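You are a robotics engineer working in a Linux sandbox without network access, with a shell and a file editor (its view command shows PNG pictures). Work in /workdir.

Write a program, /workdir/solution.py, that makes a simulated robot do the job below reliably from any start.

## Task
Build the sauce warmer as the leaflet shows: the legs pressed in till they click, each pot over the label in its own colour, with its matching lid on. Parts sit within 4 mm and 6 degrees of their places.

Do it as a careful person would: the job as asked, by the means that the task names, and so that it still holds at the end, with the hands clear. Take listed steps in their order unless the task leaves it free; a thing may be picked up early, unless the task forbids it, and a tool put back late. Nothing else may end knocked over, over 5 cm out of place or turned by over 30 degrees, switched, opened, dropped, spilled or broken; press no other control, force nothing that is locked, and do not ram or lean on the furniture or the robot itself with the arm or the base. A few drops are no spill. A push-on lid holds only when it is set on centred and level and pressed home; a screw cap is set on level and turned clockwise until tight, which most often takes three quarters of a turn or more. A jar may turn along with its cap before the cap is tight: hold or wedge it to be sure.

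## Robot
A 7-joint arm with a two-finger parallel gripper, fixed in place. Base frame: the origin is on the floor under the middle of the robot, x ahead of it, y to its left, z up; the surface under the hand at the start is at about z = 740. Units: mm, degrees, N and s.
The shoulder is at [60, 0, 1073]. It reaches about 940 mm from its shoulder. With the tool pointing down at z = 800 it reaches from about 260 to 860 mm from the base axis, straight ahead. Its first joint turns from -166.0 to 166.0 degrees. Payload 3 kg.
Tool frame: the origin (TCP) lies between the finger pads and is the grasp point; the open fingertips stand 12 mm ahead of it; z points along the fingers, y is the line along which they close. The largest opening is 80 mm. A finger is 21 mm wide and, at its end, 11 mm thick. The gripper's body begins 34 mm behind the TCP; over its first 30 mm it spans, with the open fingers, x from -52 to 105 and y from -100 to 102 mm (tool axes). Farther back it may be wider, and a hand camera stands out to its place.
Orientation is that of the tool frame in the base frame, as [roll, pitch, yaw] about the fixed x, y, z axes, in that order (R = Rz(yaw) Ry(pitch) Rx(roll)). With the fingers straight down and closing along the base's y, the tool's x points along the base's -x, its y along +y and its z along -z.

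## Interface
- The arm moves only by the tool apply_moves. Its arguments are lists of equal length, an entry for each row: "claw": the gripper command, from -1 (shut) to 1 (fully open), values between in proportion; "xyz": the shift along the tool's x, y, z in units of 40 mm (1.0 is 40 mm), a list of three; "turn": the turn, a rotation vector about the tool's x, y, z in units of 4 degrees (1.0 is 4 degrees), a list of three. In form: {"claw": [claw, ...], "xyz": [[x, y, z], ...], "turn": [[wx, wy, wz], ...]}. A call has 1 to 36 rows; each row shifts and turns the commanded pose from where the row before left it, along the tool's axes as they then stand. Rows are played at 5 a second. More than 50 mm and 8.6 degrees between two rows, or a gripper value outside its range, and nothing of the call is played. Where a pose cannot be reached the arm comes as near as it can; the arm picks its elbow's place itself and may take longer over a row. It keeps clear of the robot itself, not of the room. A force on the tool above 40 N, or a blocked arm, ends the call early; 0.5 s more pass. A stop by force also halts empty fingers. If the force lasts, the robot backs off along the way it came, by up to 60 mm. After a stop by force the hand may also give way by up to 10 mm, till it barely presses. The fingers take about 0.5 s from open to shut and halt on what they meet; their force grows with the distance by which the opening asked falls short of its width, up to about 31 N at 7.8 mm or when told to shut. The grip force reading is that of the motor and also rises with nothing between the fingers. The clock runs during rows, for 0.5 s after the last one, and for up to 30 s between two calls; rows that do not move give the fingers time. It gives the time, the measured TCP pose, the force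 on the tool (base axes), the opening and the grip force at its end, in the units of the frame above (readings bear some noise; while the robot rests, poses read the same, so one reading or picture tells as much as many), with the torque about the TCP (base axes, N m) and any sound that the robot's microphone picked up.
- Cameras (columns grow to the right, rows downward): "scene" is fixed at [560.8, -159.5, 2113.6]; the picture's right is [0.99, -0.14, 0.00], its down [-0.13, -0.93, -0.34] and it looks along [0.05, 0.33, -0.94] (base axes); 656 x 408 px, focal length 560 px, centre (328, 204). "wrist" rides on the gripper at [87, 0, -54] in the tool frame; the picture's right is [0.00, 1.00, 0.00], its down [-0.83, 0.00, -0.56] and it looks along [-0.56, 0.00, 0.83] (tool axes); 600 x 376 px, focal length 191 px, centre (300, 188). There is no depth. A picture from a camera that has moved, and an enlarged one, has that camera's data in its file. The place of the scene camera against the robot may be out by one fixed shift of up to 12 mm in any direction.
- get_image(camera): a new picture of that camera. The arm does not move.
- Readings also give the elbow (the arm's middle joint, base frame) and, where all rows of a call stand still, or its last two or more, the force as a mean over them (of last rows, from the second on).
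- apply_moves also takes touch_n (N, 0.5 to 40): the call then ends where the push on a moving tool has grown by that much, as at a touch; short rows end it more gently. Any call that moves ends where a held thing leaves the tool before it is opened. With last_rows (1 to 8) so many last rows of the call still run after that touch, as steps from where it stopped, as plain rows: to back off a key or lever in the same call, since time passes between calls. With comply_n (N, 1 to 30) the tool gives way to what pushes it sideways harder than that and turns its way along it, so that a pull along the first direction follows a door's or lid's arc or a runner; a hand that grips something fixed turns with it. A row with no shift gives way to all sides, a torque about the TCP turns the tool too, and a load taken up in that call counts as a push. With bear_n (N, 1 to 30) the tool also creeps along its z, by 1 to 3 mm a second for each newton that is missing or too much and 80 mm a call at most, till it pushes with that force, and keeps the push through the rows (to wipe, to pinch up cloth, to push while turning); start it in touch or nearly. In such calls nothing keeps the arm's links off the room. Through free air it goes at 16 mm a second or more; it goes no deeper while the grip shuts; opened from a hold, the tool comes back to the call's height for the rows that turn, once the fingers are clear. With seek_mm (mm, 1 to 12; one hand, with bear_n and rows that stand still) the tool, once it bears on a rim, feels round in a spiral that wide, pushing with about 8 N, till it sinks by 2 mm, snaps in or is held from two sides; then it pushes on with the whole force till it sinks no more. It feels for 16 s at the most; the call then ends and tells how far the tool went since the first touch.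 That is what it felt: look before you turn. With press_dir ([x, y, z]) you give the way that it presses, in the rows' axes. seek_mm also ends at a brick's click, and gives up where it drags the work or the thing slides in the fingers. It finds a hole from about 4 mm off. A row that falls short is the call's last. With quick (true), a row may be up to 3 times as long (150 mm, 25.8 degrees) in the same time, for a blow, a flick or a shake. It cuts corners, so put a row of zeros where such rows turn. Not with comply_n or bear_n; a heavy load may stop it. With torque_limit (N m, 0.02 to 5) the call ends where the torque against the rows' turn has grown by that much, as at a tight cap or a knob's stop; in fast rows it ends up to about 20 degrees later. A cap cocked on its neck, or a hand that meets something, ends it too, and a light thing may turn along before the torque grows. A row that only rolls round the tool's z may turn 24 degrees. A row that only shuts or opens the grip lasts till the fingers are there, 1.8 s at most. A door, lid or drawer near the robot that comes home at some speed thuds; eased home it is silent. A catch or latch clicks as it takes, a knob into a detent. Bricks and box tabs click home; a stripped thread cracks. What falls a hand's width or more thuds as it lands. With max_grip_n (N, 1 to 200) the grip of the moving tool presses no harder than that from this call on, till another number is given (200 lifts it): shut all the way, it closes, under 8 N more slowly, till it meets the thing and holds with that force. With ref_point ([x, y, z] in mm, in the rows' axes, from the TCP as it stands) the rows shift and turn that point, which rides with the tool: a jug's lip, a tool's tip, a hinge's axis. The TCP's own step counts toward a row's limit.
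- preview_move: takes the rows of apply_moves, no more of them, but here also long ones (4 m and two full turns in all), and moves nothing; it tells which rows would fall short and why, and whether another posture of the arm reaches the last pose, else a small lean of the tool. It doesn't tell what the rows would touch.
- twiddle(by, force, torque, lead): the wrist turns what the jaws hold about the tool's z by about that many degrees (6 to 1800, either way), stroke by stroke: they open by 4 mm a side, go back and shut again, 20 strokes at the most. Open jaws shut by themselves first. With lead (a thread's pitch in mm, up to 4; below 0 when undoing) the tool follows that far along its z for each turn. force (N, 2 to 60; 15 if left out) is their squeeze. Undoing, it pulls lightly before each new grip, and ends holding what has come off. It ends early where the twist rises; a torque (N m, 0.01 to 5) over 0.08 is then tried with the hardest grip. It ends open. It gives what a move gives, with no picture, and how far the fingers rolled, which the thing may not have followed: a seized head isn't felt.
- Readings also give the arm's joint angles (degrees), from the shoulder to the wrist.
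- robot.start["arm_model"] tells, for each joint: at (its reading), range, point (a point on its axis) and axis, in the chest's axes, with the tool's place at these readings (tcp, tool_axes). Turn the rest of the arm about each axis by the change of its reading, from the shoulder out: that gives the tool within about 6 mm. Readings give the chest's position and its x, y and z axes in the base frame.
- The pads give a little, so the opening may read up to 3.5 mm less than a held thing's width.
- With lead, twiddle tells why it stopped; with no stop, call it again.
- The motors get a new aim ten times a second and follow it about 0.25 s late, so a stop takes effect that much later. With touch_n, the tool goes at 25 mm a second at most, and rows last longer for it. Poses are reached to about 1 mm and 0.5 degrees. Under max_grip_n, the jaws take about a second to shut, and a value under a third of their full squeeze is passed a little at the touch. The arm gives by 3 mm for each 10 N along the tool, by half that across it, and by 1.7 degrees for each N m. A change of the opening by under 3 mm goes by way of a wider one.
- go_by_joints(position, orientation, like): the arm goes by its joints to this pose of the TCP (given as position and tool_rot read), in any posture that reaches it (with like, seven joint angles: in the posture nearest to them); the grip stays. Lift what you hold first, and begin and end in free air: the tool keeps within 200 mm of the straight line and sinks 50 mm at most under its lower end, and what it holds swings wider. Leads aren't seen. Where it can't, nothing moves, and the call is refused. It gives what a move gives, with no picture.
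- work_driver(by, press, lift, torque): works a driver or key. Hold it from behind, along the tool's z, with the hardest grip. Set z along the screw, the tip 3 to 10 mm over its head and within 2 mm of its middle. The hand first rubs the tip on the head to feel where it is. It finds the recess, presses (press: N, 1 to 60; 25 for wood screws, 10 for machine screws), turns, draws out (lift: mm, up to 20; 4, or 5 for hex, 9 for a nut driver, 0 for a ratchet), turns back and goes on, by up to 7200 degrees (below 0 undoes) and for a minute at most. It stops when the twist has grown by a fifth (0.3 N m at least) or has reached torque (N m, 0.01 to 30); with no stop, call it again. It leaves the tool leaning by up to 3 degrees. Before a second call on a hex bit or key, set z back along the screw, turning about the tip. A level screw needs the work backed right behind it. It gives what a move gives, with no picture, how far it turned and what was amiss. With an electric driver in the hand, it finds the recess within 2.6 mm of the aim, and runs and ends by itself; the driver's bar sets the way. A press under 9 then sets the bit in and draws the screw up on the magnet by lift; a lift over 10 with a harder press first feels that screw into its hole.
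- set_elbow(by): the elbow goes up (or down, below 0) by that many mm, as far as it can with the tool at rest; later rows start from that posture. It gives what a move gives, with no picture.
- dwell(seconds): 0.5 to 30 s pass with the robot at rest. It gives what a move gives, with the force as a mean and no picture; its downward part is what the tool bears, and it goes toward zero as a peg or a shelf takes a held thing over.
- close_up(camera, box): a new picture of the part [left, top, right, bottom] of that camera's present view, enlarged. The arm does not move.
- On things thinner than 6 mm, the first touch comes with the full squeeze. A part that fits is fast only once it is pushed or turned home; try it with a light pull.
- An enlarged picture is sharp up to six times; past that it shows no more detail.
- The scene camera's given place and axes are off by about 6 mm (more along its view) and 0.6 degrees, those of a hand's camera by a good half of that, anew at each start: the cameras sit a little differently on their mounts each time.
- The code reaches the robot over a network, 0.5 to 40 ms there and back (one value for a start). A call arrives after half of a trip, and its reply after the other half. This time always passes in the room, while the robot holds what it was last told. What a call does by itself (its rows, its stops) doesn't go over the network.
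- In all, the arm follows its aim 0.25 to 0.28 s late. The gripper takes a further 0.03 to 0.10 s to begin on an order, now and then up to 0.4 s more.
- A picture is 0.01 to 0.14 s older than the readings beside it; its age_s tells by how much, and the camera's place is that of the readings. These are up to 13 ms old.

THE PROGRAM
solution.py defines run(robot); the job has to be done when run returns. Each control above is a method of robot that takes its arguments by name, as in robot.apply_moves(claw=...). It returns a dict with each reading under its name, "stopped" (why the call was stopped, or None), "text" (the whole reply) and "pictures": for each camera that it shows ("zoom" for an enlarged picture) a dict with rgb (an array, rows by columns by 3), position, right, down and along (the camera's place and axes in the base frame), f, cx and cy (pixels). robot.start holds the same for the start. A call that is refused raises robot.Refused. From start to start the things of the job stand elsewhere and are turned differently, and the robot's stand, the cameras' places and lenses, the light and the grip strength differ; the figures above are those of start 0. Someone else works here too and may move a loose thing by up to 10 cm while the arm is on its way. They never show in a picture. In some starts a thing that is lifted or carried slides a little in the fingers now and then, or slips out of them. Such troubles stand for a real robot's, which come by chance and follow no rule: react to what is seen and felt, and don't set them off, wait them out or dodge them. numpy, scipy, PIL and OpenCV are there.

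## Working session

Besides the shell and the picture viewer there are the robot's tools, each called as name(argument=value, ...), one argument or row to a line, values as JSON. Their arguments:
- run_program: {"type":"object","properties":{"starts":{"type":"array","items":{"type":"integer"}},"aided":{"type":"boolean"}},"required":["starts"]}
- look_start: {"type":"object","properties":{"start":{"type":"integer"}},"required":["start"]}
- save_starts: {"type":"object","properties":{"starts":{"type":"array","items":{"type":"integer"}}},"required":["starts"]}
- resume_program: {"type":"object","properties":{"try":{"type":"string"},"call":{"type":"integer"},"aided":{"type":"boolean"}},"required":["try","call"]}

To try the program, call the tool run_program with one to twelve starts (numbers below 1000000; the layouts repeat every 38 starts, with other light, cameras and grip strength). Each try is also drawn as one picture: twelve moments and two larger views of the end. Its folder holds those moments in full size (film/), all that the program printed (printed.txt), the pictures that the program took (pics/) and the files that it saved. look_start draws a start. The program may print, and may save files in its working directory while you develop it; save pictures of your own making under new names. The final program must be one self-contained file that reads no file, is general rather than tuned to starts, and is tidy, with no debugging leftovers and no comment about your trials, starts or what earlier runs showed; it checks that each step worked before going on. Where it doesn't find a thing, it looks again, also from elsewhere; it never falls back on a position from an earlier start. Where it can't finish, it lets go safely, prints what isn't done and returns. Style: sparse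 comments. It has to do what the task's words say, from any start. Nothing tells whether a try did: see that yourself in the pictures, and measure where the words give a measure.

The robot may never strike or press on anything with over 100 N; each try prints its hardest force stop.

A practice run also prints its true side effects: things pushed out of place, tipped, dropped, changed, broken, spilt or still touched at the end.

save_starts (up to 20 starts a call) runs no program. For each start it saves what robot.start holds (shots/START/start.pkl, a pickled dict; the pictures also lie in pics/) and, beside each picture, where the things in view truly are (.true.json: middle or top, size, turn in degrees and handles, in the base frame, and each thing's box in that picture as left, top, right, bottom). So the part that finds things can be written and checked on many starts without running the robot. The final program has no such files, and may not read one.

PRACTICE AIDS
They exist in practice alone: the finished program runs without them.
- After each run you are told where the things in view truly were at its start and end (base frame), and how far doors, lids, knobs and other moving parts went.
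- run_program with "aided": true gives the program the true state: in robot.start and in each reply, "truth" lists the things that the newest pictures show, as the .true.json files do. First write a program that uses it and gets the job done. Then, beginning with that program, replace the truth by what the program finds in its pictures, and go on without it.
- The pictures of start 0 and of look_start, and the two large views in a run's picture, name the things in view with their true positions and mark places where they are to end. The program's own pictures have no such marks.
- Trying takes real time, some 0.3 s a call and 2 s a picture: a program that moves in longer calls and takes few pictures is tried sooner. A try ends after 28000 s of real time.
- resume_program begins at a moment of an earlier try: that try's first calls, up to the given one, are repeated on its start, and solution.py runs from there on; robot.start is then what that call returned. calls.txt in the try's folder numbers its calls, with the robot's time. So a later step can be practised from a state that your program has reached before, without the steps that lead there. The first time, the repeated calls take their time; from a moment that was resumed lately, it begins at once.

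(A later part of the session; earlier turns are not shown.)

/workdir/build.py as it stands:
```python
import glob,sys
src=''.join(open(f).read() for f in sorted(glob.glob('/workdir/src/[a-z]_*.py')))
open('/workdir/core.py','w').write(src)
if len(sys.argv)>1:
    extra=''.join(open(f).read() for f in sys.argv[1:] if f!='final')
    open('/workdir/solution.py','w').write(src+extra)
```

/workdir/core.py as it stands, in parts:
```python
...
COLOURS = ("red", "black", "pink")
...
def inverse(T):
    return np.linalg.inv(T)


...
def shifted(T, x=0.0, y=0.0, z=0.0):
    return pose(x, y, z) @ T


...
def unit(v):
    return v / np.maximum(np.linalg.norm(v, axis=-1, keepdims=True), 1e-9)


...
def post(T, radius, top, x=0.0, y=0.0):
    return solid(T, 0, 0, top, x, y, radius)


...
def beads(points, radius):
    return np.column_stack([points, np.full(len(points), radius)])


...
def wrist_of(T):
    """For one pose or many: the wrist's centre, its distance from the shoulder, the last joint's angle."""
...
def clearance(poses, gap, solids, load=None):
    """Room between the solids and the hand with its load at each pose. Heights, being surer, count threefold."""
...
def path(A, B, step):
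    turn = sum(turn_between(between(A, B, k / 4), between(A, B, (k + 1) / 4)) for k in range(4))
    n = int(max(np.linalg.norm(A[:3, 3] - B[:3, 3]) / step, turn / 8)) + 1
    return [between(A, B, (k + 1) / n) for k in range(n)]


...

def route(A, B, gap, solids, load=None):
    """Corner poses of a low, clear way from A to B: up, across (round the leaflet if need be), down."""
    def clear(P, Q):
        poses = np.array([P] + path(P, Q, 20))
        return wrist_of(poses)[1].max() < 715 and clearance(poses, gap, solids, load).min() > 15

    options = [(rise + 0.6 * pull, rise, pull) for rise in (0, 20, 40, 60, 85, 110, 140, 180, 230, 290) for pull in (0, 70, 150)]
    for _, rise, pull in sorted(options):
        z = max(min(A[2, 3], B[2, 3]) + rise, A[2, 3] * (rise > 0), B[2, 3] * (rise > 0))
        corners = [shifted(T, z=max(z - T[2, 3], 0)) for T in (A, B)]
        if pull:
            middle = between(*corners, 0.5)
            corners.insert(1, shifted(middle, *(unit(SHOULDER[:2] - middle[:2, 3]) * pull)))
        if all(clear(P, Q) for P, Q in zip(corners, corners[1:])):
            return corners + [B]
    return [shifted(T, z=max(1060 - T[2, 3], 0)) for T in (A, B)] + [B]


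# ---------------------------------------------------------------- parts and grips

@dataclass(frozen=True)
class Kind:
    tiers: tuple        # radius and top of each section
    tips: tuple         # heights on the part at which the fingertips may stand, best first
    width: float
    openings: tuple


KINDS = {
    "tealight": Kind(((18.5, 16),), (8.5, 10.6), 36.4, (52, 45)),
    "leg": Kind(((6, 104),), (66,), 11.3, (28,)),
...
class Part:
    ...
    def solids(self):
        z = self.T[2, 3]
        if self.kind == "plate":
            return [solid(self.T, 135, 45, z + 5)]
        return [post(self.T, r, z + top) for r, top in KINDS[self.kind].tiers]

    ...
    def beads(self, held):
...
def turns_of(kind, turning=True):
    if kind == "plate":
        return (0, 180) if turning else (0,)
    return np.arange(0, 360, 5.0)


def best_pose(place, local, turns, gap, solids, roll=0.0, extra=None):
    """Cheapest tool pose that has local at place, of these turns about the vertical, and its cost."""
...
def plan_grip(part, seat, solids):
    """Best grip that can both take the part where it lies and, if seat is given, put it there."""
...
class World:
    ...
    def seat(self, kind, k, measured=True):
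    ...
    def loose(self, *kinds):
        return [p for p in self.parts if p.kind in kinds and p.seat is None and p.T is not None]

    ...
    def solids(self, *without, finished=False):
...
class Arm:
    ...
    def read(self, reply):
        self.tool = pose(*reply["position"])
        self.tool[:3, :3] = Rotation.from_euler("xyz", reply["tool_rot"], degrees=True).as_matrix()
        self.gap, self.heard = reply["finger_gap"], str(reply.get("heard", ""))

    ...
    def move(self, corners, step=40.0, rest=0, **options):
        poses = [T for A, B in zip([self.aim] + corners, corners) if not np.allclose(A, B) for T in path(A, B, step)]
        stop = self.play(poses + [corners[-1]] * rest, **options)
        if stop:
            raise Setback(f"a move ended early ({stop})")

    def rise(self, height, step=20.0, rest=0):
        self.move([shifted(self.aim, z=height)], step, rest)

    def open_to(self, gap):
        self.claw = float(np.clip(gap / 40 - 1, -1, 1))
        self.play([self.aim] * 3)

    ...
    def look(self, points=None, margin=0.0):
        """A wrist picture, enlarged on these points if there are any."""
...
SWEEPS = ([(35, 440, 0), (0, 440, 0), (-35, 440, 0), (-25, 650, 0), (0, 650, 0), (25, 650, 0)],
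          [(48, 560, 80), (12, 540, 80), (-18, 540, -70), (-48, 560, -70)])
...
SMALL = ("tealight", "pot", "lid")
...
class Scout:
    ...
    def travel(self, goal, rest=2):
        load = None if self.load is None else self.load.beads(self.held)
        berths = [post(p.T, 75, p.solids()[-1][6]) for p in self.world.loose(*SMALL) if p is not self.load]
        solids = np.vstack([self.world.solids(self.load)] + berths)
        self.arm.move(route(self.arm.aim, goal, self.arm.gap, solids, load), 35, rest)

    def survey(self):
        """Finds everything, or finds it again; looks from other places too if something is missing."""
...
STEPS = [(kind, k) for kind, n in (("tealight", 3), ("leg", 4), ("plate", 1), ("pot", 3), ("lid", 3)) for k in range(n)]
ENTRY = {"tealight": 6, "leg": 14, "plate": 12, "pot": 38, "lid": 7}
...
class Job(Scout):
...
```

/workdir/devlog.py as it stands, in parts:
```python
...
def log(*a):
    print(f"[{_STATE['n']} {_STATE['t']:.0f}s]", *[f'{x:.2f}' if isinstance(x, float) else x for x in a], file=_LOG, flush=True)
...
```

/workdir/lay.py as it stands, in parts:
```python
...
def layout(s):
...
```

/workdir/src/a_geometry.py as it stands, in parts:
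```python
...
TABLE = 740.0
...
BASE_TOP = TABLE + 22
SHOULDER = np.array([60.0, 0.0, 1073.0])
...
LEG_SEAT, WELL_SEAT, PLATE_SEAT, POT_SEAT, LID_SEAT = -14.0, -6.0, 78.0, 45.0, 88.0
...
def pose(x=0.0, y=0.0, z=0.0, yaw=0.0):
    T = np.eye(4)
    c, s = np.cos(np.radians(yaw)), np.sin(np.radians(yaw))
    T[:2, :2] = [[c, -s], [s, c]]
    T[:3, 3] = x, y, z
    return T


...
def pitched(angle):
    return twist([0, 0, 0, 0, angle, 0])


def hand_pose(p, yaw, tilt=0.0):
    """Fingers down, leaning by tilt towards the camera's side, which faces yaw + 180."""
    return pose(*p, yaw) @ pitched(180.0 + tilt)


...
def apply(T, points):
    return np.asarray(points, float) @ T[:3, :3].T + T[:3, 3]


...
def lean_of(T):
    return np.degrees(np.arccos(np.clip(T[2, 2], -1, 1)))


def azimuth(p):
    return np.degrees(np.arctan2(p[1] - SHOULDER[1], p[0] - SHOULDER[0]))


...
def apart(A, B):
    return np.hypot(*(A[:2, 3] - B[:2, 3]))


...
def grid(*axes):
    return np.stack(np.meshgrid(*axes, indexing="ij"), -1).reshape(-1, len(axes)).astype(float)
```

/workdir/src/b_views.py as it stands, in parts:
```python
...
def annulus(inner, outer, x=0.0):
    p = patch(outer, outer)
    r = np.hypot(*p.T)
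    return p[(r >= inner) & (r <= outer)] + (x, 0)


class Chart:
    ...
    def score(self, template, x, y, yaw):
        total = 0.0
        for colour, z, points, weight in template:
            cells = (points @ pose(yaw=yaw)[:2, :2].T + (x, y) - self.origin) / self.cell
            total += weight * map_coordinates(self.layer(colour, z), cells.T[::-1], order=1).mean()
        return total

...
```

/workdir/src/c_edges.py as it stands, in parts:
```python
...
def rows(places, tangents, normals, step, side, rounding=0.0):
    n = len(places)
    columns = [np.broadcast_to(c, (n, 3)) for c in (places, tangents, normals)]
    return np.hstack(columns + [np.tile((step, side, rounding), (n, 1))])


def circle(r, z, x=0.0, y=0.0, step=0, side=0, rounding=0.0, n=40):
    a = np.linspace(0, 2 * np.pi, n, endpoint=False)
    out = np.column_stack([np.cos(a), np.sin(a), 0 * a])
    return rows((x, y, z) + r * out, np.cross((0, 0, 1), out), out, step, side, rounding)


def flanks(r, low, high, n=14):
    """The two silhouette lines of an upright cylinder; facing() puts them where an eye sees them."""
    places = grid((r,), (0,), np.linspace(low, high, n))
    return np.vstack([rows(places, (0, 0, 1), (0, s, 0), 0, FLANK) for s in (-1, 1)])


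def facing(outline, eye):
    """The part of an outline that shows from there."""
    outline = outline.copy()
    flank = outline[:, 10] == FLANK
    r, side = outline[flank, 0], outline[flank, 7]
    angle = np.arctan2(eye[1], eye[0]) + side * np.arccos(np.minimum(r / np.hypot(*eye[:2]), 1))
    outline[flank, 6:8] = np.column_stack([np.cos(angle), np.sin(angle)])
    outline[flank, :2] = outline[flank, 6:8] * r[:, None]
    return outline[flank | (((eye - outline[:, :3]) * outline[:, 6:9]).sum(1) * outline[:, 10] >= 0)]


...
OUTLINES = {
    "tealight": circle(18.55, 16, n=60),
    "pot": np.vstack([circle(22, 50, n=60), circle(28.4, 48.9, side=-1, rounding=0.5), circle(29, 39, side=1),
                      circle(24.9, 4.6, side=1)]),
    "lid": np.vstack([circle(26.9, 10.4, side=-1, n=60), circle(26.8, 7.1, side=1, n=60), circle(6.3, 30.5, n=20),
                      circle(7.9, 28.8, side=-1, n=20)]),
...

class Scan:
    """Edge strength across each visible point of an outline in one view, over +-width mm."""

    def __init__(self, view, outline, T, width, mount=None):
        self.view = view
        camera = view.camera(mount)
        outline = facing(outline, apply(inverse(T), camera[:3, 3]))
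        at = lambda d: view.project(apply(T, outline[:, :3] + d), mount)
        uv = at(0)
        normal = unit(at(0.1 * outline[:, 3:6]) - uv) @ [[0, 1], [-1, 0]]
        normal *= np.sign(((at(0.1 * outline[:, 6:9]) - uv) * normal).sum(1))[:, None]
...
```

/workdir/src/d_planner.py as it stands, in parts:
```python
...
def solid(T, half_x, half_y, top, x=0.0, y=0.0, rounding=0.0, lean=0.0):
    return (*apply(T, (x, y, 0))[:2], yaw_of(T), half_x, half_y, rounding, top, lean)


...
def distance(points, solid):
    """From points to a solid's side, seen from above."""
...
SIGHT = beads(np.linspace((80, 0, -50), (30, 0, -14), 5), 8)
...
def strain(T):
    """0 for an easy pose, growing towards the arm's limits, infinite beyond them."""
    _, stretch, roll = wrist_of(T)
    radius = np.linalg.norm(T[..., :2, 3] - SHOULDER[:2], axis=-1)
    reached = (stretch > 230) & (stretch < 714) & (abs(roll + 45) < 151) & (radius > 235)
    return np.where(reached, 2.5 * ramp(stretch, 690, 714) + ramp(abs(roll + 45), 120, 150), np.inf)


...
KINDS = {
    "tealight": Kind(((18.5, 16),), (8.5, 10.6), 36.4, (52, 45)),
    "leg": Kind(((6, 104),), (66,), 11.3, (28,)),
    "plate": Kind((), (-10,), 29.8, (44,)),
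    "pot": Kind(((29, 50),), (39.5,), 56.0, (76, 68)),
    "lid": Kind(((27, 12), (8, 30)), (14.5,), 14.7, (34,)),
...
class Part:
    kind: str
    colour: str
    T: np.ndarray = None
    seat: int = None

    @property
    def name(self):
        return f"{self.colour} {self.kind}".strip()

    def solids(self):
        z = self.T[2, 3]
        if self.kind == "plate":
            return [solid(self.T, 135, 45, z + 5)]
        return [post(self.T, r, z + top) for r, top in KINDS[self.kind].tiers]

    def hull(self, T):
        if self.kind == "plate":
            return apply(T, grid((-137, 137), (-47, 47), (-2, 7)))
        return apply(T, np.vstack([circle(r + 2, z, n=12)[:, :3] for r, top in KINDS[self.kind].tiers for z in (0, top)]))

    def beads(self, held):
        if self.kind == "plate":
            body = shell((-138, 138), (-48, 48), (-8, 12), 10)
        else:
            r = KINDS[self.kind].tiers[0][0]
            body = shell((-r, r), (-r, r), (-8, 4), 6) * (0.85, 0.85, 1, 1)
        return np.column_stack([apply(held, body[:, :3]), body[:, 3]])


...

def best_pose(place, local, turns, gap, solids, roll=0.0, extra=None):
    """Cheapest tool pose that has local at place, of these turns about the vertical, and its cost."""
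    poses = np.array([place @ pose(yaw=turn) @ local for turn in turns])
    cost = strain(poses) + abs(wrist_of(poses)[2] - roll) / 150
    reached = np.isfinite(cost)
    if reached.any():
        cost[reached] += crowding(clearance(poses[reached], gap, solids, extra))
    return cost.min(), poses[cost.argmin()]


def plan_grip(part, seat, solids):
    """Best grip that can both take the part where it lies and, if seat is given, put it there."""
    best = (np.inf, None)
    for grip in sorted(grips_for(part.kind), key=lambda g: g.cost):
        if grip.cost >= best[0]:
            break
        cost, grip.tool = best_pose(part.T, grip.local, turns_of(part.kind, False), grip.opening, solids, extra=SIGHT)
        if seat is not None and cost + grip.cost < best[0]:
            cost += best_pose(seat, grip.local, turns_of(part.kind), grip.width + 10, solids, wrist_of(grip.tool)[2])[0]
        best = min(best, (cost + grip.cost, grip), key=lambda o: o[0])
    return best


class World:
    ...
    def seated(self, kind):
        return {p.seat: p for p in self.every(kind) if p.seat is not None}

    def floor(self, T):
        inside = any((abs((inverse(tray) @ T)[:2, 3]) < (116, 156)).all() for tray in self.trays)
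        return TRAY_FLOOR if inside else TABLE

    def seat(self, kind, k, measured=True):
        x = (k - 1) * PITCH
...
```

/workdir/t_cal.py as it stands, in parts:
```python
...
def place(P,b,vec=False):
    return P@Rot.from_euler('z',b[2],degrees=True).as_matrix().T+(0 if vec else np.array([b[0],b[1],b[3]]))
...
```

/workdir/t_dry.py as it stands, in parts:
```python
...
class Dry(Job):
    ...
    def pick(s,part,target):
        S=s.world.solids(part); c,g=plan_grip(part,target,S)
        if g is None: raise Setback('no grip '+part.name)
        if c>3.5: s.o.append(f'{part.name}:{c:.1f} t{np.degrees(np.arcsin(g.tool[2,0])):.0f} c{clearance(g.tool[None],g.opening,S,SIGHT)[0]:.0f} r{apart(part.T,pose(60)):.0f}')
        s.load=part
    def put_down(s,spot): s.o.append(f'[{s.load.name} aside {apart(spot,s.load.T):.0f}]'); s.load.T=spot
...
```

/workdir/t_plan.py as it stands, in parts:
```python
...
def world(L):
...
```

```bash
cd /workdir && sed -n '/spot/,$p' $(ls -d runs/* | tail -1)/log.txt | grep -v TRUTH | cut -c1-170
```

```text
[33 61s] spot [-114.13  663.38  740.  ]
[38 72s] laid [-106.0, 666.0, 746.0] 90 tcp [-125.8  660.6  914.1] gap 59.70 grip 0.00 [0.05, -0.13, 0.2]
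[42 78s] fit 0.47 [-103.01  667.32  739.28] [ 0.96  0.27 -0.04]
[49 93s] shut 94 1 [-107.0, 667.0, 746.0] 90 tcp [-62.7 678.9 753.8] gap 11.90 grip 2.40 [0.02, -0.19, -0.17]
[51 95s] arc 30 None [-113.0, 665.0, 771.0] 59 tcp [-74.3 675.7 798.1] gap 11.80 grip 1.60 [-0.28, 0.23, -0.16]
[53 98s] arc 60 None [-130.0, 660.0, 789.0] 26 tcp [-106.1  666.6  831.5] gap 11.80 grip 1.80 [0.11, -0.06, -0.02]
[55 100s] arc 90 None [-161.0, 650.0, 796.0] 6 tcp [-149.2  653.8  843.3] gap 11.80 grip 1.70 [-0.19, -0.53, -0.77]
[57 102s] up [-161.0, 650.0, 804.0] 6 tcp [-149.   653.9  850.8] gap 11.80 grip 1.90 [-0.01, 0.13, -0.59]
[59 103s] firm [-161.0, 650.0, 805.0] 6 tcp [-148.9  653.9  851.3] gap 11.30 grip 19.80 [0.0, 0.18, -0.75]
[65 110s] laid [-138.0, 661.0, 746.0] 90 tcp [-102.9  667.   942. ] gap 59.70 grip 0.00 [0.07, -0.04, 0.16]
[69 116s] fit 0.59 [-139.08  659.96  743.85] [-0.97 -0.23  0.04]
[75 131s] shut 90 1 [-138.0, 660.0, 746.0] 90 tcp [-176.   650.8  753.5] gap 12.00 grip 2.00 [-0.05, 0.13, 0.05]
[77 134s] arc 30 None [-131.0, 661.0, 770.0] 60 tcp [-164.4  653.3  796.7] gap 12.00 grip 2.40 [0.01, -0.28, -0.09]
[79 136s] arc 60 None [-113.0, 666.0, 787.0] 30 tcp [-133.4  660.6  827.6] gap 12.00 grip 2.40 [0.06, -0.21, -0.31]
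[81 138s] arc 90 None [-84.0, 673.0, 794.0] 8 tcp [-92.  670.6 839.4] gap 12.00 grip 1.70 [0.12, 0.06, -0.85]
[83 140s] up [-84.0, 673.0, 802.0] 8 tcp [-91.9 670.8 847.1] gap 12.00 grip 2.00 [0.19, 0.09, -0.74]
[85 142s] firm [-84.0, 673.0, 802.0] 8 tcp [-91.9 670.8 847.6] gap 11.30 grip 20.00 [-0.24, -0.11, -0.86]
[90 148s]    HEARD thud, thud
[91 148s] laid [183.0, 565.0, 800.0] 0 tcp [-122.7  661.5  936.9] gap 59.80 grip 0.10 [-0.18, -0.29, 0.3]
[95 155s] fit 0.32 [185.55 562.52 799.09] [-0.87  0.5  -0.01]
[100 168s] shut 94 2.5 [189.0, 566.0, 800.0] 7 tcp [149.4 584.2 766.9] gap 0.00 grip 15.10 [-1.56, 0.17, 0.34]
[102 171s] arc 30 None [190.0, 564.0, 800.0] 8 tcp [159.9 577.4 798.2] gap 0.00 grip 16.00 [-1.97, 0.85, -0.09]
[104 173s] arc 60 None [201.0, 557.0, 800.0] 8 tcp [188.1 561.7 831. ] gap 0.00 grip 15.40 [-2.08, 1.16, -0.29]
[106 175s] arc 90 None [240.0, 539.0, 800.0] 8 tcp [227.4 539.3 842.3] gap 0.00 grip 16.20 [-1.88, 1.16, -0.09]
[108 177s] up [241.0, 539.0, 800.0] 7 tcp [228.2 539.  850.5] gap 0.00 grip 16.30 [-0.28, 0.06, 0.05]
[110 178s] firm [241.0, 539.0, 800.0] 7 tcp [228.2 538.9 850.4] gap 0.00 grip 15.80 [-0.28, 0.14, 0.58]
[116 188s] laid [241.0, 539.0, 800.0] 7 tcp [-128.4  660.6  943.2] gap 60.00 grip 0.00 [-0.15, 0.14, -0.03]
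[120 195s] fit 0.40 [248.95 539.79 802.8 ] [ 0.55  0.83 -0.  ]
[122 205s]    STOP stopped in row 4: the force on the tool passed its limit at 54 N (the readings are from after the stop); the commanded pose is now the measured one
[122 205s] end
```

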